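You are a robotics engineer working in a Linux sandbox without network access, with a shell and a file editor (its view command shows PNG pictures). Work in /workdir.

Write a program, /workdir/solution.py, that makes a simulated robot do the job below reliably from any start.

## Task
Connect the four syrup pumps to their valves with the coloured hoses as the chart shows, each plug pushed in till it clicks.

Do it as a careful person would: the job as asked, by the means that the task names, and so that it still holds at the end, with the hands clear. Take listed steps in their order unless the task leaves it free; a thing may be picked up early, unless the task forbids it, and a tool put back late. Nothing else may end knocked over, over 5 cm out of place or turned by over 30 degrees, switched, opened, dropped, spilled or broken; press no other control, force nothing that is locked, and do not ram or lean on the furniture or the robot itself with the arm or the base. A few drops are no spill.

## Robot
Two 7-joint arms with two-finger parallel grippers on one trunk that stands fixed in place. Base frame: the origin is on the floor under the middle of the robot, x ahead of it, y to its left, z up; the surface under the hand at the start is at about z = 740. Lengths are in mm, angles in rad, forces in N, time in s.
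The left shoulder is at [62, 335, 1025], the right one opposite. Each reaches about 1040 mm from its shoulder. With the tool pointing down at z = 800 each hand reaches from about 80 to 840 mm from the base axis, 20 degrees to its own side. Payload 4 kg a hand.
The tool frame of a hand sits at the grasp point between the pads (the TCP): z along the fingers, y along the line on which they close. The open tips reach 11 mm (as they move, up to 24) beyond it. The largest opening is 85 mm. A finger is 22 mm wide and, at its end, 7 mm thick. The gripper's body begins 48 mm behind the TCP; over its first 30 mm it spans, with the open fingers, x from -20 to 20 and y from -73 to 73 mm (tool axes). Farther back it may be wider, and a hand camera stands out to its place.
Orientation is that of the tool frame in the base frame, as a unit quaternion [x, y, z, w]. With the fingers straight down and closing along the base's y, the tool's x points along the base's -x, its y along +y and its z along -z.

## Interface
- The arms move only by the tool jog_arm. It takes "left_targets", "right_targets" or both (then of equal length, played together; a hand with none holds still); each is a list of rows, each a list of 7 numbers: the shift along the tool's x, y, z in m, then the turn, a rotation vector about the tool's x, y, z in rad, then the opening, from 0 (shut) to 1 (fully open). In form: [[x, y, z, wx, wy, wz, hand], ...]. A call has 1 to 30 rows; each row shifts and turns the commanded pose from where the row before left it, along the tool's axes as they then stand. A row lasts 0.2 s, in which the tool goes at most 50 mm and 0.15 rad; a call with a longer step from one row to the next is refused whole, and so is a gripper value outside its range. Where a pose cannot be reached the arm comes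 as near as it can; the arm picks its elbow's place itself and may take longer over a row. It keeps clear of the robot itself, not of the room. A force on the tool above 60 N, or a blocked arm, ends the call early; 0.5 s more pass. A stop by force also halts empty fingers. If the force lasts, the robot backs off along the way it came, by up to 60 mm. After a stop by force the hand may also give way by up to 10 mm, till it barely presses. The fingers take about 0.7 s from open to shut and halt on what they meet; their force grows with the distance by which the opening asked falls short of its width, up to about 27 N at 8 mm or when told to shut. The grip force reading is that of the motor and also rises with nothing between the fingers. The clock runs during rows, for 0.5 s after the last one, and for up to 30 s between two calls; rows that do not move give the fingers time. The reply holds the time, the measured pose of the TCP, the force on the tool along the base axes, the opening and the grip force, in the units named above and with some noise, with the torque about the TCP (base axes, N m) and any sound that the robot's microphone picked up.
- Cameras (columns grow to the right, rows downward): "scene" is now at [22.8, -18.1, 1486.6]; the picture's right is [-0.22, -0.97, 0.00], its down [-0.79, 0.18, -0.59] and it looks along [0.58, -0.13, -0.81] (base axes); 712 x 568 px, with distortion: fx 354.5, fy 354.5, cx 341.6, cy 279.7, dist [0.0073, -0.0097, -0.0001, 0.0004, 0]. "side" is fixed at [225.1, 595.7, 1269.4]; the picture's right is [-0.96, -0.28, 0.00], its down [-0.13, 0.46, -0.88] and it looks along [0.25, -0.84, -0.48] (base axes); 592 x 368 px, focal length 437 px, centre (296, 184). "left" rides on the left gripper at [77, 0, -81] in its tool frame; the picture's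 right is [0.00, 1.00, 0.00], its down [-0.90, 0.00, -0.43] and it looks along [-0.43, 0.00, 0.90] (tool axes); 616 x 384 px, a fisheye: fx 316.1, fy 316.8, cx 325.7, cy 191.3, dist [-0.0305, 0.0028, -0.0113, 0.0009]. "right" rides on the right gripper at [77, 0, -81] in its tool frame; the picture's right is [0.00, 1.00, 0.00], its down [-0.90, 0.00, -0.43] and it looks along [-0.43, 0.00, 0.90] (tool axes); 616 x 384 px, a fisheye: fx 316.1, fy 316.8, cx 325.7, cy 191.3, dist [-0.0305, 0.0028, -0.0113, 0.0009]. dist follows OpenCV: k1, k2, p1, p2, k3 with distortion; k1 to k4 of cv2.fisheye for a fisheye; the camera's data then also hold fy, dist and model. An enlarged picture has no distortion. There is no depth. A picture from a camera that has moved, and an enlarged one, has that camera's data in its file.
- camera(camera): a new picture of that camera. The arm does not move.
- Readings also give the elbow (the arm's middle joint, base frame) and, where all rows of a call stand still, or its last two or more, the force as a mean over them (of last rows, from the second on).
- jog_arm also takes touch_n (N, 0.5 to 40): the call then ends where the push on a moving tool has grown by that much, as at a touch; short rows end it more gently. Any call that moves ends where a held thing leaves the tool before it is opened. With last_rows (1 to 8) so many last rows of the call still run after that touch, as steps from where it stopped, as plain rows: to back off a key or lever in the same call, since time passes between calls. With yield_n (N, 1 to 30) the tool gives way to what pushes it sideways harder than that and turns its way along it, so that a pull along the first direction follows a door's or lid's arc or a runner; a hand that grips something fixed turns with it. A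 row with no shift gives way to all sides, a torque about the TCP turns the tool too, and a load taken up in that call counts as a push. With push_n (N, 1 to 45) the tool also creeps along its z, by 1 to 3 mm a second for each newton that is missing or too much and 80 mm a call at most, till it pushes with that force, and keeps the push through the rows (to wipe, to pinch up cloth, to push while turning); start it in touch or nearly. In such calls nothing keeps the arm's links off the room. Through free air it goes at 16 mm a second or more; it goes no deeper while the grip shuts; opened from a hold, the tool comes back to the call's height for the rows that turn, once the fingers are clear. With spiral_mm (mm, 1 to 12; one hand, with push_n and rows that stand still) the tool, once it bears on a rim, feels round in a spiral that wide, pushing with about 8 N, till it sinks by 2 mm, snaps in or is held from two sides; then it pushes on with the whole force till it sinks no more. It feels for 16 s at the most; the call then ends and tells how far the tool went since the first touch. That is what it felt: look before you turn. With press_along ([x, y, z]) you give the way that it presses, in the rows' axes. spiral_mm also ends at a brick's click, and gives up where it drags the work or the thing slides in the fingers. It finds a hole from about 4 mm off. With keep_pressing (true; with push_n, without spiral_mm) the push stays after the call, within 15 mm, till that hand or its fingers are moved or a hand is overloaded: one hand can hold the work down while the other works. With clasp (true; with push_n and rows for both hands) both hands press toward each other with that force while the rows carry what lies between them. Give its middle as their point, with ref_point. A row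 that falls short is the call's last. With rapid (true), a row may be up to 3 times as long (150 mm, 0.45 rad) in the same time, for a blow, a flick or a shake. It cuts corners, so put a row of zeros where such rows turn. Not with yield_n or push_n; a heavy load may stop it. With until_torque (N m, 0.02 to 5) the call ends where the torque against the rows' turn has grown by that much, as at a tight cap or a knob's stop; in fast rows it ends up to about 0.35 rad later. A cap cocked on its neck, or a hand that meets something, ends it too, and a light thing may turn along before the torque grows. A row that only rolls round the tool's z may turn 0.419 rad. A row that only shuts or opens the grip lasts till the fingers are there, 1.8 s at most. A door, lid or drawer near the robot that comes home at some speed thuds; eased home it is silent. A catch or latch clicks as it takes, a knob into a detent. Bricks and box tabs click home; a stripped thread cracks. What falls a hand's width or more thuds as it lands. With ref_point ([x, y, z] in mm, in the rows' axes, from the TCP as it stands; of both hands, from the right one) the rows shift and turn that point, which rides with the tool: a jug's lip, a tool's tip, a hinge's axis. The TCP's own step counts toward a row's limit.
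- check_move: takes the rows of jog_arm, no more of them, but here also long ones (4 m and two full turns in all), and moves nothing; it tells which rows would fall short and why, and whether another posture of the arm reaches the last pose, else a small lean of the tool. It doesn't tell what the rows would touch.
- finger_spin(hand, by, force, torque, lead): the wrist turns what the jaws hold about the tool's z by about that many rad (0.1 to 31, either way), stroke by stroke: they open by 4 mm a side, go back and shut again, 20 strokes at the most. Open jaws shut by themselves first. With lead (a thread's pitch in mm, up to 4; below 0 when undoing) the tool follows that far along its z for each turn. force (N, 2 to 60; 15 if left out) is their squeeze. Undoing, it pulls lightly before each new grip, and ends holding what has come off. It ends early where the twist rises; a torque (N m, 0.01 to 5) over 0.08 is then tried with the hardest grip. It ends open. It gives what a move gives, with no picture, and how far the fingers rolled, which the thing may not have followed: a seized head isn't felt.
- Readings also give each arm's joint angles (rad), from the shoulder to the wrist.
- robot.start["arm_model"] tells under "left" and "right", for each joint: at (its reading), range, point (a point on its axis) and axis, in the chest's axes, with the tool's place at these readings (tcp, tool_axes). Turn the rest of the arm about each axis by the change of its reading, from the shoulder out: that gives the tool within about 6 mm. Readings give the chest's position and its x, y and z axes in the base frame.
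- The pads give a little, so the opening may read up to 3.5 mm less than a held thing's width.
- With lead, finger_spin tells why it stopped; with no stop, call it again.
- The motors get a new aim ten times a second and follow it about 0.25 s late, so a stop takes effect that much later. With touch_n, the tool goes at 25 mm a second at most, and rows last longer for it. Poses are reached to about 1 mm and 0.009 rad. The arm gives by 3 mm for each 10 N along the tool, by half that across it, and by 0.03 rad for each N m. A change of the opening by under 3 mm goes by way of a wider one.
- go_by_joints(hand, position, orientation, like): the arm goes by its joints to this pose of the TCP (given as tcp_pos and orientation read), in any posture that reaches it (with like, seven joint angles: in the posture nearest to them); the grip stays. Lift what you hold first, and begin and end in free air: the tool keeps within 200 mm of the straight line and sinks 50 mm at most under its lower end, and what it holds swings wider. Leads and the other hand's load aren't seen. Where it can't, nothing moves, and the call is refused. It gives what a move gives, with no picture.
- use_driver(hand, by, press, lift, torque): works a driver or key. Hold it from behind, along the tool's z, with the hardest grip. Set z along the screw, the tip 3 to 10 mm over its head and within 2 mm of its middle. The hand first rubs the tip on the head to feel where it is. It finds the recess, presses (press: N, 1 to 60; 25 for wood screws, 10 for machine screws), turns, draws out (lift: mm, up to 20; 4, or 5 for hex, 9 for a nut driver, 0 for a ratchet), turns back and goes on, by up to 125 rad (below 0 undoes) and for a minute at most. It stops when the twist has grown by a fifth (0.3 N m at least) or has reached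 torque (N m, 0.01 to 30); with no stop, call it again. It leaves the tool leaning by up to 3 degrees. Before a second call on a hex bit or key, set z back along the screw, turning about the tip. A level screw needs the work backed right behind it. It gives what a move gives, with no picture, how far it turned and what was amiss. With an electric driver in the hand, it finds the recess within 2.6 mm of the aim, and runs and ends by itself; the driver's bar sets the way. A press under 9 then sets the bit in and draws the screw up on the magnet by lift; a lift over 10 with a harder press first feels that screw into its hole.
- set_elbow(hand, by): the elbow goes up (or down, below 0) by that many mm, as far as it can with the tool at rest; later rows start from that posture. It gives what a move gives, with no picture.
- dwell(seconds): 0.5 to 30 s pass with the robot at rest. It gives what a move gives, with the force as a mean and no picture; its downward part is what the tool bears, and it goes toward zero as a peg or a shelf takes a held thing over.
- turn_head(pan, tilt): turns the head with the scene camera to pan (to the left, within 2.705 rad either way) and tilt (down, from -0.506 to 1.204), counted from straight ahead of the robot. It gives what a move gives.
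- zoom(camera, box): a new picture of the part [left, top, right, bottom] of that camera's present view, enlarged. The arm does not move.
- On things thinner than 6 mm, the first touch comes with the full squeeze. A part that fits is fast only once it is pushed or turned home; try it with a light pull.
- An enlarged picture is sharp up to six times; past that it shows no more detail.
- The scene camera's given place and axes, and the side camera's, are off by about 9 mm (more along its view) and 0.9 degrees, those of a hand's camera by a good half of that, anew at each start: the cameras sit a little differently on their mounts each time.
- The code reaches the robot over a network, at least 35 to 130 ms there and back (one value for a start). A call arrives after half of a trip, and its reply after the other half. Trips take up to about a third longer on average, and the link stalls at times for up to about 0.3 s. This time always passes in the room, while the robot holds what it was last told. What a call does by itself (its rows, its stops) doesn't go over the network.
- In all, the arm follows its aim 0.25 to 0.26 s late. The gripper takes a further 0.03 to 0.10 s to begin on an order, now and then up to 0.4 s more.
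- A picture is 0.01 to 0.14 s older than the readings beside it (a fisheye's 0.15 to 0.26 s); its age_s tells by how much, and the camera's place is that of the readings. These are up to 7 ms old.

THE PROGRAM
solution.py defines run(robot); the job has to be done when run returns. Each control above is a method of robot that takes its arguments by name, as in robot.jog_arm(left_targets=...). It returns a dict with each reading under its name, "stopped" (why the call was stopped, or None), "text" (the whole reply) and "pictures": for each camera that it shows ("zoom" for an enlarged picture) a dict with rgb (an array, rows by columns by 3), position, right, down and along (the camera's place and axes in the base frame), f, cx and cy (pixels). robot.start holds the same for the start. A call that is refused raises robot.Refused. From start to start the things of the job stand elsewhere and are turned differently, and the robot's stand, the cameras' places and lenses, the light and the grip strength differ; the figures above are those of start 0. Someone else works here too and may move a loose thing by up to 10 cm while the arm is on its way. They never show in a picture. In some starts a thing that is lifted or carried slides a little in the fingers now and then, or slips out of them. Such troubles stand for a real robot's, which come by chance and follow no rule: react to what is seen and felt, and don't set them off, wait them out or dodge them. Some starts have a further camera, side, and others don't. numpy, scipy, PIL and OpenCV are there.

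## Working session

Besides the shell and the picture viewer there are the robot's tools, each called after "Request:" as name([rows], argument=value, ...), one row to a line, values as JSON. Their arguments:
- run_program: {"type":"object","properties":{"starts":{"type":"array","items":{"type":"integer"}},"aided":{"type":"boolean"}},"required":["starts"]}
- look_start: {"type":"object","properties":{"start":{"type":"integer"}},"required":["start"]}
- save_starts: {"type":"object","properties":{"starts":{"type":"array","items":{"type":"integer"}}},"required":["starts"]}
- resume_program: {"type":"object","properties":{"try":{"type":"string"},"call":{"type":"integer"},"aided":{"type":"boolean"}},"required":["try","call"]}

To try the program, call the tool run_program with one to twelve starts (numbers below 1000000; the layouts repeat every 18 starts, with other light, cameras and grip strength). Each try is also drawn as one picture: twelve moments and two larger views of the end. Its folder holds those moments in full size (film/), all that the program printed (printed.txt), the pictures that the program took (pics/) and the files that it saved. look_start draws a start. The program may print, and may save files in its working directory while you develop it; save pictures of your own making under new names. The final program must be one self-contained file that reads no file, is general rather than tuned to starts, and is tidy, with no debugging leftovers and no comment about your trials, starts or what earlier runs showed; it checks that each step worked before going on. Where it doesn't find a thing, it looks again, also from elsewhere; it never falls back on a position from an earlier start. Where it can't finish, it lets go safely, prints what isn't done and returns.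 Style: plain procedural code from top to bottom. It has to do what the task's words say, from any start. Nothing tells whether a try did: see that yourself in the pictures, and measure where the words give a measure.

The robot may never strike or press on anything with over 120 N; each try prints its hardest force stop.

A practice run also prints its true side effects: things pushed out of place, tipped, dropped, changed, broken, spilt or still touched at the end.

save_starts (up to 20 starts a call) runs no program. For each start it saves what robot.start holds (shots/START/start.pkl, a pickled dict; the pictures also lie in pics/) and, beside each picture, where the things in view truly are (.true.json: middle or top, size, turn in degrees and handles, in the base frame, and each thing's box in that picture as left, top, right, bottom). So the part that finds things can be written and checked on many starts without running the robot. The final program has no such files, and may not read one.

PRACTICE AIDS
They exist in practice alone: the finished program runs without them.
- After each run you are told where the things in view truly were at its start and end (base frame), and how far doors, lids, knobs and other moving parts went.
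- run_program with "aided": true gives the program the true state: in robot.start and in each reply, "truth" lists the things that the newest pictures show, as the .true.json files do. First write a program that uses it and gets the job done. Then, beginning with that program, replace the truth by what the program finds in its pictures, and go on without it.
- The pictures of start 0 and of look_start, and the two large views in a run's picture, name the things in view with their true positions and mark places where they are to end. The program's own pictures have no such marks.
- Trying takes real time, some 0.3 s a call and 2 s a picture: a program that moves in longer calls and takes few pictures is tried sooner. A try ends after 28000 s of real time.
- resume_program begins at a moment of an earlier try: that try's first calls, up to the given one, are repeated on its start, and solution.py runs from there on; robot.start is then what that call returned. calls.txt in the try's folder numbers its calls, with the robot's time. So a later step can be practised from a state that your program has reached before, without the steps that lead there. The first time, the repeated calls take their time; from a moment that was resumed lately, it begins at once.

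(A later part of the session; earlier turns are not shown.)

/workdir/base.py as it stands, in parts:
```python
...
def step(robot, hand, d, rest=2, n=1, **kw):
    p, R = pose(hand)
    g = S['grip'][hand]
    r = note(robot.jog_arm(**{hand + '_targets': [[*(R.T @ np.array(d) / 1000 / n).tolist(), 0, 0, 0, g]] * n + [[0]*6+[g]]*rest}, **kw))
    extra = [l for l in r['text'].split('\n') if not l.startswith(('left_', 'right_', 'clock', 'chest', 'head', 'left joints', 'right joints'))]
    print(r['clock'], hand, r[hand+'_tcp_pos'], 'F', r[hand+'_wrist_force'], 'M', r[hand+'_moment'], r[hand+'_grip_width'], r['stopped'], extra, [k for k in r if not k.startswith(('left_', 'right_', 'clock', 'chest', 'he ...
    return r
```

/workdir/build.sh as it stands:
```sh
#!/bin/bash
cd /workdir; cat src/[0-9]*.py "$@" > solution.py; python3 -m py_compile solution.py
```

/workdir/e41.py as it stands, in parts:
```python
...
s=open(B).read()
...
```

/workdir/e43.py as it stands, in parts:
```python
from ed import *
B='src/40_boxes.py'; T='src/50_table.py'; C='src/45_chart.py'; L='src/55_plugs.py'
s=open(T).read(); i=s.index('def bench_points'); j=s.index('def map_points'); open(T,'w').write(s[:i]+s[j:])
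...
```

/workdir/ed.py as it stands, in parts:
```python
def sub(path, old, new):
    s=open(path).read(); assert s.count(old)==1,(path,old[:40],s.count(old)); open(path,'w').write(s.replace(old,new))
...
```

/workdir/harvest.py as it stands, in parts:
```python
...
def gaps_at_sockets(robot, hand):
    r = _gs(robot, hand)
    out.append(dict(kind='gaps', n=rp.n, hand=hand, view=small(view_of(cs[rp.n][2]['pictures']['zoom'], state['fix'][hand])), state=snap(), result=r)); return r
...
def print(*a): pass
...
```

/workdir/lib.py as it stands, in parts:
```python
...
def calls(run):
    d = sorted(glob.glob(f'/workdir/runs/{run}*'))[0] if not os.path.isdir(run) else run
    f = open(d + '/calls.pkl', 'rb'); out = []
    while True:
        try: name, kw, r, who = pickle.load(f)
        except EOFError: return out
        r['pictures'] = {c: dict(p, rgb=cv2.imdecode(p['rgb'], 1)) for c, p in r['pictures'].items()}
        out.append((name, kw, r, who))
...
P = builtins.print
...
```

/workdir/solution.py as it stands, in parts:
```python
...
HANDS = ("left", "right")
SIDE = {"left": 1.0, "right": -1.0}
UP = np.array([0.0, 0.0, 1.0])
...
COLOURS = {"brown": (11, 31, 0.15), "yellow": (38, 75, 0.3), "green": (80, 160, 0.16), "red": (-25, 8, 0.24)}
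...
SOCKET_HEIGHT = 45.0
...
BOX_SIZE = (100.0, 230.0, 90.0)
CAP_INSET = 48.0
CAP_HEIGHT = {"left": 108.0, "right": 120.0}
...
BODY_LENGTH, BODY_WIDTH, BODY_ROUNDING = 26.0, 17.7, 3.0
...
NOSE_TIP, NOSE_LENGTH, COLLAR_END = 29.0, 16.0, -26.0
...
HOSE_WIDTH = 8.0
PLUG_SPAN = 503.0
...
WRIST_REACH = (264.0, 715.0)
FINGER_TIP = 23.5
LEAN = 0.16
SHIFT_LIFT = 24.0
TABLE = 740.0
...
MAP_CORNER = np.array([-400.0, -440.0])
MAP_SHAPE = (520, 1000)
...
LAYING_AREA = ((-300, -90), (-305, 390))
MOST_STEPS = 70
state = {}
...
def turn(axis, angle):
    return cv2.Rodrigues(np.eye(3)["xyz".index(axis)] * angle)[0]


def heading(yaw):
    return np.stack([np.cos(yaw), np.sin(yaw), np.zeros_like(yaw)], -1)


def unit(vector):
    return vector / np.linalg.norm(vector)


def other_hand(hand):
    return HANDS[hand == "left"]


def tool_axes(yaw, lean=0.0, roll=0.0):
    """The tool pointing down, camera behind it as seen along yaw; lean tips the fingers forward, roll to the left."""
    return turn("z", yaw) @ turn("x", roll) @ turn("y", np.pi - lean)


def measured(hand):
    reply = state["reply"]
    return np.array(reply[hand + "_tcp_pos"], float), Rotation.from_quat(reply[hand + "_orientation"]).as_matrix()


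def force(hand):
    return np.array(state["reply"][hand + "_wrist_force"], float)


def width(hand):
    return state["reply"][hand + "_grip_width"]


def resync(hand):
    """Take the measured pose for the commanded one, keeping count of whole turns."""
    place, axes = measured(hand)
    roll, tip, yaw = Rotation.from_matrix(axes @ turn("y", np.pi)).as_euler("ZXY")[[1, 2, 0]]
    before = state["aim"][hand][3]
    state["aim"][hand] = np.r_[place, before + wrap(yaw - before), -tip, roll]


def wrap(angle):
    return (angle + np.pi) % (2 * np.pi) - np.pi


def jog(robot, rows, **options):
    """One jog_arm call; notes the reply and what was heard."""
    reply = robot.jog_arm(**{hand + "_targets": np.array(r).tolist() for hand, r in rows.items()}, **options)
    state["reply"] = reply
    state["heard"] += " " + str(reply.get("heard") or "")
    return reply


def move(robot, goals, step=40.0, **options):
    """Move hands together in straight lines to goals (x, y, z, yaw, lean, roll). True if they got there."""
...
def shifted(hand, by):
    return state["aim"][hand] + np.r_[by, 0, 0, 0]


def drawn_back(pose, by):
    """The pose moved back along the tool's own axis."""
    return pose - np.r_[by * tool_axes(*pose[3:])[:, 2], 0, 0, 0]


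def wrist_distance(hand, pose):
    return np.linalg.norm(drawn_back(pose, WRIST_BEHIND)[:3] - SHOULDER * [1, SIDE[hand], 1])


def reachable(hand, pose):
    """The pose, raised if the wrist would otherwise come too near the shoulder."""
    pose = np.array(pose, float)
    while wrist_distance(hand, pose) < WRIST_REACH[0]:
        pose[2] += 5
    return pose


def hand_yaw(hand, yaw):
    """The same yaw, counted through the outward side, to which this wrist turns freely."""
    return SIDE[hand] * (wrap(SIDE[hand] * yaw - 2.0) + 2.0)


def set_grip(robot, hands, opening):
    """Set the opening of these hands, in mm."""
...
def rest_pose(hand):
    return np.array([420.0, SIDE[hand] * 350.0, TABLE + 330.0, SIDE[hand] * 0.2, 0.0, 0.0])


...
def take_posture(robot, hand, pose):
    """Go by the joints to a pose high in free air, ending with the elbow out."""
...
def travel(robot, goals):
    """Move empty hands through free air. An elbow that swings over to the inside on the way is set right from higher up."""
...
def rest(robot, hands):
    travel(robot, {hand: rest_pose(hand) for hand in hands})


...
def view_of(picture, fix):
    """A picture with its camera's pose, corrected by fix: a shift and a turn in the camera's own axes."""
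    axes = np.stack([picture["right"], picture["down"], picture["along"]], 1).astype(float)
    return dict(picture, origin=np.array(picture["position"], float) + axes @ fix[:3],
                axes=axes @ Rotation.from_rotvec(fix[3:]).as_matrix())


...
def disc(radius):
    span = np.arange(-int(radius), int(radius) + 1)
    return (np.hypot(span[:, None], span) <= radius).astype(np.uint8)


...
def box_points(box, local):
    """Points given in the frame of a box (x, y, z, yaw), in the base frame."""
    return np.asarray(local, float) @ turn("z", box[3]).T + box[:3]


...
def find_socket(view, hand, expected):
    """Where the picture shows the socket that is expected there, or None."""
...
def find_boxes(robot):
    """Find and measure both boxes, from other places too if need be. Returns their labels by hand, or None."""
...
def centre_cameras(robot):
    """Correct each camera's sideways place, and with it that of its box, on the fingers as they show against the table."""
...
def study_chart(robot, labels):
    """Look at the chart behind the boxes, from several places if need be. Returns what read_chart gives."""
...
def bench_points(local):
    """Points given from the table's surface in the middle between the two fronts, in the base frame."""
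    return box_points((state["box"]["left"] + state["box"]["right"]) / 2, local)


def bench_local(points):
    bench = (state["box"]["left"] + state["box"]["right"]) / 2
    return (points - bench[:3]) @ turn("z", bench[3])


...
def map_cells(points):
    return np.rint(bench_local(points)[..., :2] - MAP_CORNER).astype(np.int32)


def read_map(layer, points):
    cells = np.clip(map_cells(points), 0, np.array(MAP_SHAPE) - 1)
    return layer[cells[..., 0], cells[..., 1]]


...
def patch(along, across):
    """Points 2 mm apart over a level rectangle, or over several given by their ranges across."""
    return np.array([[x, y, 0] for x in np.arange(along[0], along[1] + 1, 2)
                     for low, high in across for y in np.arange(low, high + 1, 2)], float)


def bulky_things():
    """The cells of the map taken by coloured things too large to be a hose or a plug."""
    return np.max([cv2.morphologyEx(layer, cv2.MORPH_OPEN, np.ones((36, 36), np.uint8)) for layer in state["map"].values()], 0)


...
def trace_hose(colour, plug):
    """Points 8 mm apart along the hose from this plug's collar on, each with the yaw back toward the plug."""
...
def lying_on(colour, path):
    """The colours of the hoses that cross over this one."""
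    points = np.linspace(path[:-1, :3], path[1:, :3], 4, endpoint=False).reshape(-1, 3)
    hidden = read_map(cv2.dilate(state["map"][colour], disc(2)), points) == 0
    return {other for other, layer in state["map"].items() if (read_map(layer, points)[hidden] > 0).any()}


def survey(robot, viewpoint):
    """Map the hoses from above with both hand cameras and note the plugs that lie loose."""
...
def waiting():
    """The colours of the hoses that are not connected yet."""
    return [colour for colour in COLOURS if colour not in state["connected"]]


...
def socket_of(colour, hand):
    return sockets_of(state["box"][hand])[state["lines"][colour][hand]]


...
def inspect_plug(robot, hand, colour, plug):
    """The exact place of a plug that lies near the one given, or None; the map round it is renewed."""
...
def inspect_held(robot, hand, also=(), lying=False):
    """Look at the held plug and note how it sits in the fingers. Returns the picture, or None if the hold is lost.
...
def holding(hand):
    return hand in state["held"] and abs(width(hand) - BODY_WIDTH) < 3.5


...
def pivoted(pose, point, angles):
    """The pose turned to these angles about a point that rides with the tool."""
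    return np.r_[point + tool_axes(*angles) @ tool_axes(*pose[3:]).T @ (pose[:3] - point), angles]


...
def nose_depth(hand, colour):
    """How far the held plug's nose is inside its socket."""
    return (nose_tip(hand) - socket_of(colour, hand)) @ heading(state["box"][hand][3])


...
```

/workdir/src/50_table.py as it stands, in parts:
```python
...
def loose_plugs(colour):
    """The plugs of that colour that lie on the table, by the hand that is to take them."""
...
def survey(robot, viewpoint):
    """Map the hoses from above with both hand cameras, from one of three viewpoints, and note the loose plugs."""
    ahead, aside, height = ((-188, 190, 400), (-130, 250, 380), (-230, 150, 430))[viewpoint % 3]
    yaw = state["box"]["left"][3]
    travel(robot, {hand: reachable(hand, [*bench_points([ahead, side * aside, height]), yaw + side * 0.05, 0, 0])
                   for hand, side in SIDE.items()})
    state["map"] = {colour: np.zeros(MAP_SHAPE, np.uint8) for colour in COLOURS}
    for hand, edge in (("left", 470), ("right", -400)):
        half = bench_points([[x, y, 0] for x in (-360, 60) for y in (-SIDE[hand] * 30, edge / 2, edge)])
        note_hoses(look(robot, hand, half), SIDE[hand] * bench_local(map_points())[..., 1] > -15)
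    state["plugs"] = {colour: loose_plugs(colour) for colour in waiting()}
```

```bash
cd /workdir && cat > src/60_plan.py <<'EOF'


# ---------------------------------------------------------------- planning

def paint(height, frame, along, across, top):
    """Raise a rectangle of a height map; it is given in a frame (x, y, z, yaw)."""
    corners = [[along[0], -across, 0], [along[1], -across, 0], [along[1], across, 0], [along[0], across, 0]]
    outline = map_cells(box_points(frame, corners))[:, ::-1].copy()
    np.maximum(height, cv2.fillConvexPoly(np.zeros_like(height), outline, top), out=height)


def loop_depth(colour):
    """How far from the fronts the hose will reach once it is connected."""
    return 312 - 0.43 * np.linalg.norm(socket_of(colour, "left") - socket_of(colour, "right"))


def loop_height(colour, margin):
    """A height map of what this hose encloses once it is connected, widened by margin."""
    left, right = (bench_local(socket_of(colour, hand))[1] for hand in HANDS)
    ahead, aside = np.indices(MAP_SHAPE) + MAP_CORNER[:, None, None]
    across = (aside - (left + right) / 2) / ((left - right) / 2 + margin)
    along = np.minimum(ahead + 50, 0) / (loop_depth(colour) - 70 + margin)
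    height = SOCKET_HEIGHT * (np.abs(across) ** 2.3 + np.abs(along) ** 2.3 < 1) * (ahead < 0).astype(np.float32)
    for hand in HANDS:
        paint(height, np.r_[socket_of(colour, hand), state["box"][hand][3]], (-55, 0), 14, SOCKET_HEIGHT + 14)
    return height


def lying_height(colour):
    """A height map of a hose that lies on the table."""
    height = 7.5 * cv2.dilate(state["map"][colour], disc(1)).astype(np.float32)
    for plug in state["plugs"][colour].values():
        paint(height, plug, (COLLAR_END, NOSE_TIP), 6, 15)
        paint(height, plug, (-BODY_LENGTH / 2, BODY_LENGTH / 2), BODY_WIDTH / 2 + 1, BODY_WIDTH + 2)
    return height


def standing_height():
    """A height map of the boxes, the connected hoses with what they enclose, and whatever else is large."""
    height = np.maximum(1, 34 * cv2.dilate(bulky_things(), disc(10))).astype(np.float32)
    for colour in state["connected"]:
        seen = SOCKET_HEIGHT * cv2.dilate(state["map"][colour], disc(5))
        height = np.max([height, seen, loop_height(colour, -12)], 0)
    for box in state["box"].values():
        paint(height, box, (-4, BOX_SIZE[0] + 4), BOX_SIZE[1] / 2 + 4, BOX_SIZE[2] + 4)
        paint(height, box, (CAP_INSET - 28, CAP_INSET + 28), BOX_SIZE[1] / 2, CAP_HEIGHT["right"] + 12)
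    return height


def obstacles(colour):
    """A height map of everything but the hose of that colour, with the spots where a grasp on it has just failed."""
    height = np.max([standing_height()] + [lying_height(other) for other in waiting() if other != colour], 0)
    for tried, grasp in state["failed"]:
        if tried == colour:
            paint(height, drawn_back(grasp["pose"], -FINGER_TIP)[:4], (-8, 8), grasp["opening"] / 2 + 4, BODY_WIDTH)
    return height


def gripper_points(opening):
    """Points on the outside of the gripper and between its tips, in the tool frame."""
    gap = opening / 2
    profile = np.array([[11, 0, FINGER_TIP], [11, gap + 6.5, FINGER_TIP], [7.5, gap + 13.5, 17], [13, gap + 30.5, -24],
                        [20, 67.5, -70], [20, 63, -80], [37, 43, -100]])
    outline = np.linspace(profile[:-1], profile[1:], 8).reshape(-1, 3)
    sides = [outline * [x, y, 1] for x in (-1, -0.5, 0, 0.5, 1) for y in (-1, 1)]
    return np.vstack(sides + [[[x, y, -86] for x in (-56, 65, 98) for y in (-20, 20)]])


def fits(hand, pose, points, height):
    """Whether the arm reaches the pose and the gripper there is clear of everything."""
    if not WRIST_REACH[0] <= wrist_distance(hand, pose) <= WRIST_REACH[1]:
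        return False
    points = pose[:3] + points @ tool_axes(*pose[3:]).T
    return bool((points[:, 2] - TABLE >= read_map(height, points)).all())


def grasp_at(hand, plug, spot, yaw, lean=0.0, roll=0.0, bite=BITE, size=BODY_WIDTH, gap=6):
    """A grasp at a spot of this plug or its hose, which is size wide there.

    The fingertips pass the spot by bite, each with that gap beside what it is to hold.
    """
    pose = drawn_back(np.r_[spot, hand_yaw(hand, yaw), lean, roll], FINGER_TIP - bite)
    return dict(pose=pose, plug=plug, size=size, opening=size + 2 * gap)


def first_fit(hand, plug, height, options):
    """Of options, each a cost followed by what grasp_at takes, the cheapest grasp that fits; or None."""
    outlines = {}
    for _, *option in sorted(options, key=lambda option: option[0]):
        grasp = grasp_at(hand, plug, *option)
        pose, opening = grasp["pose"], grasp["opening"]
        if opening not in outlines:
            outlines[opening] = gripper_points(opening)
        if -0.1 <= SIDE[hand] * pose[3] <= 3.4 and fits(hand, pose, outlines[opening], height):
            return grasp
    return None


def crowded(plug, height):
    """Whether the plug lies on or under something."""
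    stem, body = patch((COLLAR_END, NOSE_TIP), [(-5, 5)]), patch((-BODY_LENGTH / 2, BODY_LENGTH / 2), [(-10, 10)])
    return read_map(height, box_points(plug, np.vstack([stem, body]))).max() > 1


def firm_grasp(hand, plug, height):
    """A grasp that holds the plug well enough to push it in, or None."""
    if crowded(plug, height):
        return None
    backs, bites, gaps = {5: 0, 8: 0.15, 3: 0.25}, {BITE: 0, BITE - 2: 0.3}, {6: 0, 3: 0.1}
    return first_fit(hand, plug, height, [
        (backs[back] + bites[bite] + gaps[gap] + 2.5 * abs(roll),
         plug[:3] - back * heading(plug[3]), plug[3], LEAN, roll, bite, BODY_WIDTH, gap)
        for back, bite, roll, gap in itertools.product(backs, bites, (0, -0.1, 0.1, -0.2, 0.2), gaps)])


def body_grasp(hand, plug, height):
    """A grasp on the plug's body that is good enough to move it, or None. It keeps above what the plug may rest on."""
    backs, gaps = {3: 0, 8: 0.3, 11: 0.8, -2: 0.3, -8: 0.8}, {6: 0, 3: 0.1}
    bites = {-1: 0, 1.8: 1} if crowded(plug, height) else {BITE: 0, BITE - 2: 0.3, 1.8: 0.8, -1: 1.5}
    rolls = (0, -0.1, 0.1, -0.2, 0.2, -0.3, 0.3, -0.4, 0.4)
    return first_fit(hand, plug, height, [
        (backs[back] + bites[bite] + gaps[gap] + 3 * abs(roll) + flip,
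         plug[:3] - back * heading(plug[3]), plug[3] + flip, 0.0, roll, bite, BODY_WIDTH, gap)
        for back, bite, roll, gap, flip in itertools.product(backs, bites, rolls, gaps, (0, np.pi))])


def hose_grasp(hand, colour, plug, height):
    """A grasp on the hose, as near to the plug as can be, or None."""
    return first_fit(hand, plug, height, [
        (0.1 * number + abs(roll) - gap / 100 + flip,
         point[:3], point[3] + flip, 0.0, roll, 2.3 - 12 * abs(roll), HOSE_WIDTH, gap)
        for number, point in enumerate(trace_hose(colour, plug)[1:36])
        for roll, gap, flip in itertools.product((0, -0.08, 0.08), (8, 5), (0, np.pi))])


def awkwardness(colour, places, yaws, before):
    """How hard it will be to take plugs that lie like this. before names hoses that will be connected first."""
    free = obstacles(colour) <= 1
    room = ndimage.distance_transform_edt(free) - ndimage.distance_transform_edt(~free)
    clear = np.min([read_map(room, places + along * heading(yaws)) + extra
                    for along, extra in ((-50, 14), (-16, 0), (6, 0), (29, 12))], 0)
    cost = 25 * np.maximum(26 - clear, 0) + 3 * np.maximum(40 - clear, 0)
    for other in COLOURS.keys() - {colour}:
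        inside_loop = read_map(loop_height(other, 55), places) > 0
        cost += inside_loop * (300 if other in (*before, *state["connected"]) else 25)
    return cost


def free_place(hand, colour, wanted, anchor, span, before=(), drag=False, check=lambda place: True):
    """A place (x, y, z, yaw) near the wanted one where a plug can be laid and later taken well, or None.

    The hose's other plug lies at anchor, span away. It is to stay there; with drag, it is to follow to a free place.
    """
    places = bench_points(patch(LAYING_AREA[0], [LAYING_AREA[1]])[::7] + BODY_WIDTH / 2 * UP)
    away = places[:, :2] - anchor[:2]
    yaws = np.arctan2(away[:, 1], away[:, 0])
    cost = np.linalg.norm(places[:, :2] - wanted[:2], axis=1) + awkwardness(colour, places, yaws, before)
    if drag:
        ends = places - span * heading(yaws)
        local = bench_local(ends)[:, :2]
        outside = np.linalg.norm(local - np.clip(local, *np.transpose(LAYING_AREA)), axis=1)
        cost += 0.5 * awkwardness(colour, ends, yaws + np.pi, before) + 0.5 * outside ** 2
    else:
        slack = span - np.linalg.norm(away, axis=1)
        cost += 5 * np.maximum(slack, 0) + 3 * np.maximum(-slack - 8, 0)
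    for place in np.c_[places, yaws][np.argsort(cost)]:
        reach = wrist_distance(hand, grasp_at(hand, place, place[:3], place[3], LEAN)["pose"])
        if WRIST_REACH[0] + 10 < reach < WRIST_REACH[1] - 10 and check(place):
            return place
    return None


def carried(pose, plug, place):
    """The tool pose that takes a plug, held from pose, to another place."""
    spin = wrap(place[3] - plug[3])
    return np.r_[place[:3] + turn("z", spin) @ (pose[:3] - plug[:3]), pose[3] + spin, pose[4:]]


def laying_pose(grasp, place):
    """The tool pose that brings the grasp's plug to that place; one held by its hose is not turned."""
    yaw = place[3] if grasp["size"] == BODY_WIDTH else grasp["plug"][3]
    return carried(grasp["pose"], grasp["plug"], np.r_[place[:3], yaw])


def far_end(colour, hand):
    """Where the other plug of the hose lies; if it is not seen, where the hose leads."""
    plugs = state["plugs"][colour]
    if len(plugs) == 2:
        return plugs[other_hand(hand)][:3]
    plug = plugs[hand]
    path = np.vstack([plug[:3] - heading(plug[3]), trace_hose(colour, plug)[:, :3]])
    return plug[:3] + PLUG_SPAN * unit((path[-1] - plug[:3]) * [1, 1, 0])


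def plan_shift(hand, colour, before=(), drag=False):
    """A grasp on one end of a hose and a better place for its plug, with a clear way between; or None.

    With drag, the hose is pulled or pushed along its length to free its other end.
    """
    plug, anchor, height = state["plugs"][colour][hand], far_end(colour, hand), obstacles(colour)
    for grasp in filter(None, (body_grasp(hand, plug, height), hose_grasp(hand, colour, plug, height))):
        points = gripper_points(grasp["opening"])
        least = 60 if drag else 20 + 0.15 * np.linalg.norm(grasp["pose"][:2] - plug[:2])
        most = np.inf if grasp["size"] == BODY_WIDTH else 120

        def check(place):
            goal = laying_pose(grasp, place)
            way = shifted(np.linspace(goal, drawn_back(grasp["pose"], 4), 9)[:-1], SHIFT_LIFT * UP)
            return (least < np.linalg.norm(place[:2] - plug[:2]) < most and -0.1 < SIDE[hand] * goal[3] < 4.2
                    and all(fits(hand, pose, points, height) for pose in (shifted(goal, UP), *way)))

        place = free_place(hand, colour, plug, anchor, np.linalg.norm(plug[:2] - anchor[:2]), before, drag, check)
        if place is not None:
            return grasp, place
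    return None


def hindrances(colours):
    """For each loose end (colour, hand) of these hoses, what keeps a hand from it.

    stuck: no firm grasp as things stand, whatever the other loose hoses do. lying, looped: the hoses that prevent a
    firm grasp as they lie, or once they are connected. shutting: those whose loop would prevent any grasp.
    """
    standing = standing_height()
    lying = {colour: np.maximum(standing, lying_height(colour)) for colour in colours}
    looped = {colour: np.maximum(standing, loop_height(colour, 12)) for colour in colours}
    ends = {}
    for colour in colours:
        others = [other for other in colours if other != colour]
        for hand, plug in state["plugs"][colour].items():
            end = dict(stuck=firm_grasp(hand, plug, standing) is None,
                       lying={other for other in others if firm_grasp(hand, plug, lying[other]) is None},
                       looped={other for other in others if firm_grasp(hand, plug, looped[other]) is None})
            end["shutting"] = {other for other in end["looped"] if body_grasp(hand, plug, looped[other]) is None}
            ends[colour, hand] = end
    return ends


def ranked_orders():
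    """The orders in which to connect the hoses, best first, each with the ends that have to be moved now.

    Such an end is given by its colour, its hand and the hoses that come before it in that order.
    """
    plugs = {colour: state["plugs"][colour] for colour in waiting() if state["plugs"][colour]}
    ends = hindrances(list(plugs))
    above = {colour: set().union(*(lying_on(colour, trace_hose(colour, plug)) for plug in pair.values()))
             for colour, pair in plugs.items()}
    ahead = {colour: sum(bench_local(plug[:3])[0] for plug in pair.values()) for colour, pair in plugs.items()}
    ranked = []
    for order in filter(None, itertools.permutations(plugs)):
        cost, moves = 0.0, []
        for number, colour in enumerate(order):
            before, after = order[:number], order[number + 1:]
            # Hoses on top and near the boxes go first; one that keeps failing or shows just one plug goes last.
            cost += 1.5 * len(above[colour] & set(after)) + 0.2 * sum(ahead[other] > ahead[colour] for other in after)
            cost += len(after) * (0.6 * max(0, state["setbacks"][colour] - 3) + 3 * (len(plugs[colour]) < 2))
            for hand in plugs[colour]:
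                end = ends[colour, hand]
                if end["stuck"] or end["lying"] & set(after) or end["looped"] & set(before):
                    # An end is moved when its turn comes, or before a connected hose would shut it in.
                    when = min([number] + [order.index(other) for other in end["shutting"]])
                    cost += 1 + 2 * len(above[colour] & set(order[when:]))
                    if when == 0:
                        moves.append((colour, hand, before))
        ranked.append((cost, order, moves))
    return [(order, moves) for _, order, moves in sorted(ranked, key=lambda entry: entry[0])]


def next_step():
    """What to do next: (colour, None) to connect a hose, (colour, what plan_shift takes) to move an end, or None."""
    setbacks, tried = state["setbacks"], set()
    for (first, *_), moves in ranked_orders():
        if first in tried:
            continue
        tried.add(first)
        both_seen = len(state["plugs"][first]) == 2
        hindered = [hand for colour, hand, _ in moves if colour == first]
        shifts = [(colour, dict(hand=hand, before=before)) for colour, hand, before in moves
                  if colour == first or setbacks[colour] < 6]
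        # An end that is hidden, or that resists being moved, is dragged free by the hose's other end.
        if not both_seen:
            shifts = [(first, dict(hand=hand, drag=True)) for hand in state["plugs"][first]]
        elif len(hindered) == 1 and setbacks[first]:
            rank = 0 if setbacks[first] % 3 == 2 else len(shifts)
            shifts.insert(rank, (first, dict(hand=other_hand(hindered[0]), drag=True)))
        for colour, shift in shifts:
            if plan_shift(colour=colour, **shift):
                return colour, shift
        if both_seen and not hindered:
            return first, None
        setbacks[first] += 1
    return None
EOF
cat > src/70_handle.py <<'EOF'


# ---------------------------------------------------------------- handling

def hover(robot, colour, hands):
    """Look at these plugs of a hose from close above and note their exact places. False if one is not there."""
    plugs = state["plugs"][colour]
    for _ in range(3):
        goals = {hand: rest_pose(hand) for hand in HANDS}
        for hand in hands:
            yaw = SIDE[hand] * np.clip(SIDE[hand] * hand_yaw(hand, plugs[hand][3]), 0, 3.3)
            goals[hand] = reachable(hand, [*plugs[hand][:2], TABLE + 160, yaw, LEAN, 0])
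        travel(robot, goals)
        seen = {hand: inspect_plug(robot, hand, colour, plugs[hand]) for hand in hands}
        if any(plug is None for plug in seen.values()):
            return False
        still = all(np.linalg.norm(seen[hand][:2] - plugs[hand][:2]) < 15 for hand in hands)
        plugs.update(seen)
        if still:
            return True
    return False


def approach(robot, hand, grasp):
    """Come to a little above a planned grasp, with the fingers set for it. True if the hand got there."""
    state["opening"][hand] = grasp["opening"]
    travel(robot, {hand: reachable(hand, drawn_back(grasp["pose"], 135))})
    return move(robot, {hand: drawn_back(grasp["pose"], 55)}, step=25)


def last_look(robot, hand, colour, grasp):
    """Fit a grasp on a plug to where the plug lies now. False if it has gone from there."""
    plug = grasp["plug"]
    seen = inspect_plug(robot, hand, colour, plug)
    if seen is None or np.linalg.norm(seen[:2] - plug[:2]) > 7 or abs(wrap(seen[3] - plug[3])) > 0.25:
        return False
    grasp.update(pose=carried(grasp["pose"], plug, seen), plug=seen)
    return True


def close_on(robot, hand, grasp):
    """Go down on a grasp, feeling for anything in the way, and shut the fingers. True if they hold what they should."""
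    pose = grasp["pose"]
    move(robot, {hand: drawn_back(pose, 26)}, step=15)
    move(robot, {hand: pose}, step=3, touch_n=4)
    if (pose[:3] - measured(hand)[0]) @ tool_axes(*pose[3:])[:, 2] > 4.5:
        return False
    set_grip(robot, {hand: 0})
    place, axes = measured(hand)
    state["held"][hand] = dict(middle=axes.T @ (grasp["plug"][:3] - place) * [1, 0, 1], lean=pose[4])
    grasp["pose"] = state["aim"][hand].copy()
    return abs(width(hand) - grasp["size"]) < 4


def take(robot, hand, colour, grasp):
    """Take a lying hose by a planned grasp. True if it is held."""
    return (approach(robot, hand, grasp)
            and (grasp["size"] == HOSE_WIDTH or last_look(robot, hand, colour, grasp))
            and close_on(robot, hand, grasp))


def let_go(robot, hands):
    """Open the fingers a little, draw them out and go up."""
    aim = state["aim"]
    set_grip(robot, {hand: max(width(hand), HOSE_WIDTH) + 10 if hand in state["held"] else state["opening"][hand]
                     for hand in hands})
    for hand in hands:
        state["held"].pop(hand, None)
    low = [hand for hand in hands if aim[hand][2] < TABLE + 150]
    if low:
        move(robot, {hand: drawn_back(aim[hand], 30) for hand in low}, step=10)
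        move(robot, {hand: reachable(hand, drawn_back(aim[hand], TABLE + 190 - aim[hand][2])) for hand in low})


def set_down(robot, goals):
    """Lower what the hands hold to these poses, gently, and let go."""
    move(robot, {hand: shifted(goal, SHIFT_LIFT * UP) for hand, goal in goals.items()}, step=15)
    for hand, goal in goals.items():
        move(robot, {hand: shifted(goal, UP)}, step=3, touch_n=3)
    let_go(robot, list(goals))


def shift_end(robot, colour, hand, **how):
    """Move one end of a hose to a place where its plug can be taken well."""
    plan = hover(robot, colour, [hand]) and plan_shift(hand, colour, **how)
    if not plan:
        return
    grasp, place = plan
    if take(robot, hand, colour, grasp) and move(robot, {hand: drawn_back(grasp["pose"], SHIFT_LIFT)}, step=10):
        state["failed"].clear()
        set_down(robot, {hand: laying_pose(grasp, place)})
    else:
        state["failed"].append((colour, grasp))
        let_go(robot, [hand])


def pose_for_plug(hand, middle, yaw):
    """The tool pose that has the held plug level, its body's middle there and its nose toward yaw."""
    held = state["held"][hand]
    return np.r_[middle - tool_axes(yaw, held["lean"]) @ held["middle"], yaw, held["lean"], 0.0]


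def pose_at_socket(hand, colour, gap, above=0.0):
    """The tool pose that has the held plug's nose that far before its socket."""
    yaw = state["box"][hand][3]
    return pose_for_plug(hand, socket_of(colour, hand) - (gap + NOSE_TIP) * heading(yaw) + above * UP, yaw)


def carry(robot, goals, step=25.0):
    """Move the hands that hold the plugs; False if they did not get there or one has lost its plug."""
    arrived = move(robot, {hand: reachable(hand, goal) for hand, goal in goals.items()}, step=step)
    return arrived and all(holding(hand) for hand in goals)


def bring_over(robot, colour):
    """Lift the hose by both plugs, draw it out from under the connected ones and bend it to its sockets."""
    aim = state["aim"]
    if not carry(robot, {hand: drawn_back(aim[hand], 35) for hand in HANDS}, 12):
        return False
    places = np.array([bench_local(aim[hand][:3]) for hand in HANDS])
    depth = max([100] + [loop_depth(other) + 25 for other in state["connected"]])
    places[:, 0] = np.maximum(places[:, 0] + min(0, -depth - places[:, 0].max()), -depth - 60)
    places[:, 2] = 150
    drawn_out = {hand: np.r_[bench_points(place), aim[hand][3], LEAN, 0] for hand, place in zip(HANDS, places)}
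    return (carry(robot, drawn_out)
            and carry(robot, {hand: pose_at_socket(hand, colour, 35, 80) for hand in HANDS})
            and carry(robot, {hand: pose_at_socket(hand, colour, 16) for hand in HANDS}, 15))


def lay_down(robot, colour):
    """Put the hose back on the table, stretched out, with the hands that still hold it."""
    aim, hands = state["aim"], [hand for hand in state["held"] if width(hand) > HOSE_WIDTH / 2]
    lost = [hand for hand in state["held"] if not holding(hand)]
    print(f"The {colour} hose goes back on the table" + ("; a plug has slipped from the fingers." if lost else "."))
    for hand in HANDS:
        if hand not in hands:
            let_go(robot, [hand])
            rest(robot, [hand])
    if not hands:
        return
    ends = {hand: np.r_[bench_points([-250, side * PLUG_SPAN / 2, BODY_WIDTH / 2]), side * np.pi / 2]
            for hand, side in SIDE.items()}
    for hand in hands:
        place = free_place(hand, colour, ends[hand], ends[other_hand(hand)], PLUG_SPAN, drag=hand == hands[0])
        ends[hand] = ends[hand] if place is None else place
    goals = {hand: pose_for_plug(hand, ends[hand][:3], hand_yaw(hand, ends[hand][3])) for hand in hands}
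    back = -20 * heading(state["box"]["left"][3])
    carry(robot, {hand: shifted(aim[hand], back + max(0, TABLE + 150 - aim[hand][2]) * UP) for hand in hands})
    if len(hands) == 1:
        # From high up the free end hangs over the table, and the hose is paid out from there.
        hand = hands[0]
        high = bench_points([bench_local(ends[hand][:3])[0], SIDE[hand] * 160, 350])
        carry(robot, {hand: np.r_[high, goals[hand][3:]]}, 20)
    carry(robot, {hand: shifted(goal, 90 * UP) for hand, goal in goals.items()}, 20)
    set_down(robot, goals)


# ---------------------------------------------------------------- plugging in

def line_up(robot, hand, colour, trim):
    """Bring the nose, level but for trim, just before its socket by a picture that shows both. True if it is there."""
    socket, aside = socket_of(colour, hand), heading(state["box"][hand][3] + np.pi / 2)
    way = pose_at_socket(hand, colour, 16) - state["aim"][hand]
    if np.linalg.norm(way[:3]) > 3 or np.abs(way[3:]).max() > 0.03:
        move(robot, {hand: pose_at_socket(hand, colour, 16)}, step=6)
    view = inspect_held(robot, hand, [socket + 12 * UP, socket - 12 * UP])
    if view is None:
        return False
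    seen = find_socket(view, hand, socket)
    across = 0.0 if seen is None else (seen - socket) @ aside - state["held"][hand]["aside"]
    goal = shifted(pose_at_socket(hand, colour, 5), across * aside)
    goal = pivoted(goal, socket, goal[3:] + [0, trim, 0])
    return carry(robot, {hand: goal}, 5) and np.linalg.norm(measured(hand)[0] - goal[:3]) < 4


def slide(robot, hand, colour, depth, step, **options):
    """Move the held plug along its socket's axis till the nose is asked to be that deep. True if nothing stopped it."""
    inward, aim = heading(state["box"][hand][3]), state["aim"][hand]
    way = depth - nose_depth(hand, colour) - (aim[:3] - measured(hand)[0]) @ inward
    return move(robot, {hand: shifted(aim, way * inward)}, step=step, **options)


def feel_for_socket(robot, hand, colour):
    """With the nose on the rim, feel round for the hole, then set the tool straight again."""
    angles, inward = state["aim"][hand][3:], heading(state["box"][hand][3])
    jog(robot, {hand: [[0] * 7] * 3}, push_n=12, spiral_mm=6, press_along=(measured(hand)[1].T @ inward).tolist())
    resync(hand)
    move(robot, {hand: pivoted(state["aim"][hand], socket_of(colour, hand), angles)})


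def press_home(robot, hand, colour):
    """Push on, harder step by step. True if the plug clicked and then withstands a light pull."""
    for beyond in (5, 9, 13, 17):
        if "snap" in state["heard"]:
            break
        if not slide(robot, hand, colour, NOSE_LENGTH + beyond, 2, touch_n=24) or force(hand) > 23:
            break
    if "snap" not in state["heard"]:
        return False
    seated = nose_depth(hand, colour) - 1
    slide(robot, hand, colour, seated, 2)
    holds = not slide(robot, hand, colour, seated - 5, 0.5, touch_n=3)
    slide(robot, hand, colour, seated + 0.5, 1)
    return holds and "pop" not in state["heard"]


def push_in(robot, hand, colour):
    """Push the held plug into its socket. True once it has clicked; if not, it is drawn back out."""
    for trim in (0.0, 0.0, 0.05, -0.05):
        if not line_up(robot, hand, colour, trim):
            break
        state["heard"] = ""
        slide(robot, hand, colour, 9, 2, touch_n=6)
        if nose_depth(hand, colour) < 5:
            feel_for_socket(robot, hand, colour)
        if press_home(robot, hand, colour):
            return True
        slide(robot, hand, colour, -16, 4)
    return False


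def plug_in(robot, colour):
    """Push in both plugs, held before their sockets, and let go. If one fails, none is left in and they stay held."""
    for number, hand in enumerate(HANDS):
        if not all(map(holding, HANDS)) or not push_in(robot, hand, colour):
            for seated in HANDS[:number]:
                slide(robot, seated, colour, -16, 3)
            return
    state["heard"] = ""
    let_go(robot, HANDS)
    state["connected"].add(colour)
    state["setbacks"] = dict.fromkeys(COLOURS, 0)
    print(f"The {colour} hose has clicked in at both ends.")


def connect(robot, colour):
    """Take a hose by both plugs and plug it in."""
    if not hover(robot, colour, HANDS):
        return
    height = obstacles(colour)
    grasps = {hand: firm_grasp(hand, state["plugs"][colour][hand], height) for hand in HANDS}
    for hand, grasp in grasps.items():
        if grasp is None:
            shift_end(robot, colour, hand)
            return
    for hand, grasp in grasps.items():
        if not take(robot, hand, colour, grasp) or inspect_held(robot, hand, lying=True) is None:
            state["failed"].append((colour, grasp))
            let_go(robot, HANDS)
            return
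    state["failed"].clear()
    if bring_over(robot, colour):
        plug_in(robot, colour)


def reconnect(robot, colour, gaps):
    """Take a hose that has come loose by the plugs still at their sockets, pull them out and start on it afresh."""
    print(f"The {colour} hose is not fully in.")
    rest(robot, HANDS)
    for hand, gap in gaps.items():
        yaw = state["box"][hand][3]
        plug = np.r_[socket_of(colour, hand) - (gap + BODY_LENGTH / 2) * heading(yaw), yaw]
        grasp = grasp_at(hand, plug, plug[:3] - 5 * heading(yaw), yaw, LEAN)
        if not approach(robot, hand, grasp) or not close_on(robot, hand, grasp):
            let_go(robot, HANDS)
            return
    state["connected"].discard(colour)
    for hand in gaps:
        slide(robot, hand, colour, -16, 3)
    plug_in(robot, colour)


def find_loose(robot):
    """Look at the connected hoses. Returns one that is not fully in, with the gaps of its plugs by hand, or None.

    A plug that seems to stand off or to be missing gets a second look from another place.
    """
    gaps, doubtful = {}, set()
    for hand in HANDS:
        gaps[hand], unseated = {}, set(state["connected"])
        for aside, height in ((0, 215), (SIDE[hand] * 50, 190)):
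            if unseated:
                seen = gaps_at_sockets(robot, hand, aside, height)
                flush = np.clip(np.median([2.0, *seen.values()]), 0, 3.5)
                unseated -= {colour for colour, gap in seen.items() if gap <= flush + 3}
                gaps[hand].update(seen)
        doubtful |= unseated
    for colour in sorted(doubtful):
        return colour, {hand: gaps[hand][colour] for hand in HANDS if colour in gaps[hand]}
    return None
EOF
cat > src/90_main.py <<'EOF'


# ---------------------------------------------------------------- the job

def begin(robot):
    state.update(
        reply=robot.start,  # the newest readings
        heard="",  # the sounds since they were last of interest
        aim={hand: np.zeros(6) for hand in HANDS},  # each tool's commanded pose
        opening={},  # each gripper's commanded opening
        lens={},  # each hand camera as given, in its tool's frame
        fix={hand: np.zeros(6) for hand in HANDS},  # the correction of each hand camera's mounting
        box={},  # the pose of the box that each hand serves
        lines=None,  # for each colour and hand, the socket that the chart names
        map={},  # for each colour, the cells of the table that show it
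        plugs={},  # for each loose hose and hand, where the plug lies
        held={},  # for each hand that holds something, how the plug sits in its fingers
        connected=set(),  # the colours of the hoses that have clicked in
        failed=[],  # the grasps that have failed since something was last moved
        setbacks=dict.fromkeys(COLOURS, 0))  # the steps spent on each hose since one was last connected
    for hand in HANDS:
        resync(hand)
        place, axes = measured(hand)
        lens = view_of(robot.start["pictures"][hand], state["fix"][hand])
        state["lens"][hand] = dict(lens, origin=axes.T @ (lens["origin"] - place), axes=axes.T @ lens["axes"])
        state["opening"][hand] = width(hand)


def work_on(robot, step, colour, **how):
    """Do one step with a hose. If it does not work out, the hose is laid back and the hands end empty."""
    with contextlib.suppress(robot.Refused):
        step(robot, colour, **how)
    if state["held"]:
        lay_down(robot, colour)
    state["setbacks"][colour] += colour in waiting()


def do_job(robot):
    """Returns None when all the hoses are connected and checked, or else what went wrong."""
    for hand in HANDS:
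        take_posture(robot, hand)
    box_views = find_boxes(robot)
    if box_views is None:
        return "the sockets were not found"
    state["lines"] = study_chart(robot, box_views)
    if state["lines"] is None:
        return "the chart could not be read"
    centre_cameras(robot)
    idle = 0
    for _ in range(MOST_STEPS):
        if state["connected"] and (not waiting() or "pop" in state["heard"]):
            loose = find_loose(robot)
            if loose:
                work_on(robot, reconnect, loose[0], gaps=loose[1])
                continue
            if not waiting():
                return None
            state["heard"] = ""
        survey(robot, idle + sum(state["setbacks"].values()))
        colour, shift = next_step() or (None, None)
        if shift:
            work_on(robot, shift_end, colour, **shift)
        elif colour:
            work_on(robot, connect, colour)
        else:
            idle += 1
            state["failed"].clear()
            if idle == MOST_IDLE_LOOKS:
                return "no plug was found that can be taken"
    return "the plugs could not all be pushed in"


def run(robot):
    begin(robot)
    try:
        trouble = do_job(robot)
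    except robot.Refused as refusal:
        trouble = f"a move was refused ({refusal})"
    with contextlib.suppress(robot.Refused):
        if state["held"]:
            let_go(robot, HANDS)
        rest(robot, HANDS)
    if trouble is None:
        print("All four hoses are connected.")
    else:
        print(f"Not done: {trouble}. Hoses not connected: {', '.join(waiting()) or 'none, but one may be loose'}.")
EOF
./build.sh && python3 -c "import solution" && wc -l solution.py && awk 'length>120{print FILENAME": "FNR": "length}' solution.py; python3 -m pyflakes solution.py 2>&1 | head; cat lib.py | head -60; cat harvest.py
```

```text
1574 solution.py
python3.13: No module named pyflakes
import glob, json, pickle, os, sys
exec(''.join(open(f).read() for f in sorted(glob.glob('/workdir/src/[0-9]*.py'))))
from PIL import Image
np.set_printoptions(precision=2, suppress=True, linewidth=170)
def loadpic(path):
    p = json.load(open(path[:-4] + '.json')); p['rgb'] = np.array(Image.open(path).convert('RGB')); return p
def save(name, ims, cols=4):
    ims = [np.dstack([i]*3) if i.ndim == 2 else i for i in ims]
    h = max(i.shape[0] for i in ims); w = max(i.shape[1] for i in ims)
    W = np.zeros((h*((len(ims)+cols-1)//cols), w*min(cols, len(ims)), 3), np.uint8)
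    for k, i in enumerate(ims): W[k//cols*h:k//cols*h+i.shape[0], k%cols*w:k%cols*w+i.shape[1]] = i
    Image.fromarray(W).save('/workdir/v/' + name + '.png')

def calls(run):
    d = sorted(glob.glob(f'/workdir/runs/{run}*'))[0] if not os.path.isdir(run) else run
    f = open(d + '/calls.pkl', 'rb'); out = []
    while True:
        try: name, kw, r, who = pickle.load(f)
        except EOFError: return out
        r['pictures'] = {c: dict(p, rgb=cv2.imdecode(p['rgb'], 1)) for c, p in r['pictures'].items()}
        out.append((name, kw, r, who))
PAL={'brown':(120,70,30),'yellow':(230,210,0),'green':(0,160,0),'red':(230,0,0)}
def draw():
    im=np.full(MAP_SHAPE+(3,),200,np.uint8)
    for c,m in state['map'].items(): im[m>0]=PAL[c]
    return im
def px(p): q=bench_local(np.array(p[:3]))[:2]-MAP_CORNER; return int(round(q[1])),int(round(q[0]))
class Stop(Exception): pass
class Replay:
    """feeds recorded replies"""
    class Refused(Exception): pass
    def __init__(s,cs,until): s.cs=cs; s.start=cs[0][2]; s.n=0; s.until=until
    def __getattr__(s,name):
        def call(**kw):
            s.n+=1
            if s.n>s.until: raise Stop
            assert s.cs[s.n][0]==name,(s.n,name,s.cs[s.n][0],s.cs[s.n][3])
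            return s.cs[s.n][2]
        return call
def replay(cs,until):
    try: run(Replay(cs,until))
    except Stop: pass
def harvested(run, kind):
    out = [d for d in pickle.load(open(f'/workdir/data/{run}.pkl', 'rb')) if d['kind'] == kind]
    big = lambda v: dict(v, rgb=cv2.imdecode(v['rgb'], 1))
    for d in out:
        if 'view' in d: d['view'] = big(d['view'])
        if 'sightings' in d: d['sightings'] = [(big(v), p) for v, p in d['sightings']]
        d['run'] = run
    return out
import builtins
P = builtins.print
def print(*a): pass
import sys, copy, builtins, glob, pickle
run_name = sys.argv[1]
exec(open('lib.py').read().replace('/workdir/src/', '/workdir/%s/' % sys.argv[2]))
cs = calls(run_name); rp = Replay(cs, len(cs) - 1); out = []
def small(view): return dict(view, rgb=cv2.imencode('.png', view['rgb'])[1])
def snap(): return copy.deepcopy({k: v for k, v in state.items() if k not in ('reply', 'lens')})
_fn = find_nose
def find_nose(view, ring, axes):
    hand = cs[rp.n][1]['camera']
    out.append(dict(kind='held', n=rp.n, hand=hand, ring=ring, axes=axes, view=small(view), tool=measured(hand), who=cs[rp.n][3], width=width(hand), held=copy.deepcopy(state['held'][hand])))
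    return _fn(view, ring, axes)
_ns = next_step
def next_step():
    out.append(dict(kind='plan', n=rp.n, state=snap())); return _ns()
_gs = gaps_at_sockets
def gaps_at_sockets(robot, hand):
    r = _gs(robot, hand)
    out.append(dict(kind='gaps', n=rp.n, hand=hand, view=small(view_of(cs[rp.n][2]['pictures']['zoom'], state['fix'][hand])), state=snap(), result=r)); return r
_fp = fit_plug
def fit_plug(view, colour, plug):
    r = _fp(view, colour, plug)
    out.append(dict(kind='lying', n=rp.n, view=small(view), colour=colour, plug=plug, result=r, who=cs[rp.n][3])); return r
def print(*a): pass
try: run(rp)
except (Stop, AssertionError) as e: builtins.print(run_name, 'stopped', e)
pickle.dump(out, open(f'data/{run_name}.pkl', 'wb'))
```

```bash
cd /workdir && python3 - <<'EOF'
from ed import *
sub('src/70_handle.py','''    for colour in sorted(doubtful):
        return colour, {hand: gaps[hand][colour] for hand in HANDS if colour in gaps[hand]}
    return None
''','''    if not doubtful:
        return None
    colour = min(doubtful)
    return colour, {hand: gaps[hand][colour] for hand in HANDS if colour in gaps[hand]}
''')
sub('src/90_main.py','plugs={},  #','plugs={colour: {} for colour in COLOURS},  #')
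sub('src/50_table.py','state["plugs"] = {colour: loose_plugs(colour) for colour in waiting()}','state["plugs"].update({colour: loose_plugs(colour) for colour in waiting()})')
EOF
cat > t50.py <<'EOF'
import sys
exec(open('lib.py').read())
def print(*a): P('   >>',*a) if len(sys.argv)>2 else None
cs=calls(sys.argv[1])
diffs=[]
class Cmp(Replay):
    def __getattr__(s,name):
        def call(**kw):
            s.n+=1
            if s.n>s.until: raise Stop
            nm,k0,r,who=s.cs[s.n]
            assert nm==name,(s.n,name,nm,who)
            for k in set(kw)|set(k0):
                a,b=kw.get(k),k0.get(k)
                if isinstance(a,str) or a is None or b is None:
                    if a!=b: diffs.append((s.n,who,k,str(a)[:20],str(b)[:20]))
                    continue
                a,b=np.array(a,float),np.array(b,float)
                if k.endswith('targets'):
                    a=np.r_[a[:,:3].sum(0)*1000,a[:,3:6].sum(0)*100,a[-1,6]*85]; b=np.r_[b[:,:3].sum(0)*1000,b[:,3:6].sum(0)*100,b[-1,6]*85]
                d=np.abs(a-b).max()
                if d>(1.5 if k!='box' else 3): diffs.append((s.n,who,k,round(float(d),1)))
            return r
        return call
rp=Cmp(cs,len(cs)-1)
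try: run(rp); e='end'
except Stop: e='stop'
except AssertionError as x: e=str(x)
P(sys.argv[1],e,rp.n,'/',len(cs)-1,'diffs',len(diffs),diffs[:3])
EOF
ls runs | grep ^016; nproc; ls -d runs/016* | xargs -P 4 -n1 python3 t50.py
```

```text
016_start32
016_start46
016_start47
016_start49
016_start50
016_start51
016_start52
016_start53
016_start55
016_start56
016_start57
016_start59
2
runs/016_start46 end 214 / 214 diffs 0 []
runs/016_start49 end 217 / 217 diffs 0 []
runs/016_start47 end 288 / 288 diffs 0 []
runs/016_start32 end 276 / 276 diffs 3 [(167, 'take_posture<travel<survey<do_job', 'position', 100.6), (232, 'take_posture<travel<hover<connect', 'like', 1.5), (232, 'take_posture<travel<hover<connect', 'position', 151.1)]
runs/016_start52 end 217 / 217 diffs 0 []
runs/016_start53 end 234 / 234 diffs 0 []
runs/016_start51 end 342 / 342 diffs 0 []
runs/016_start50 end 374 / 374 diffs 1 [(183, 'take_posture<travel<survey<do_job', 'position', 99.5)]
runs/016_start55 end 273 / 273 diffs 0 []
runs/016_start57 end 256 / 256 diffs 0 []
runs/016_start59 end 271 / 271 diffs 0 []
runs/016_start56 end 385 / 385 diffs 6 [(84, 'take_posture<travel<survey<do_job', 'position', 110.7), (136, 'take_posture<travel<survey<do_job', 'position', 110.7), (321, 'take_posture<travel<hover<connect', 'position', 129.1)]
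```

```bash
cd /workdir && cp -r src src_017 && ./build.sh dev_log.py
```

```text
(no output)
```

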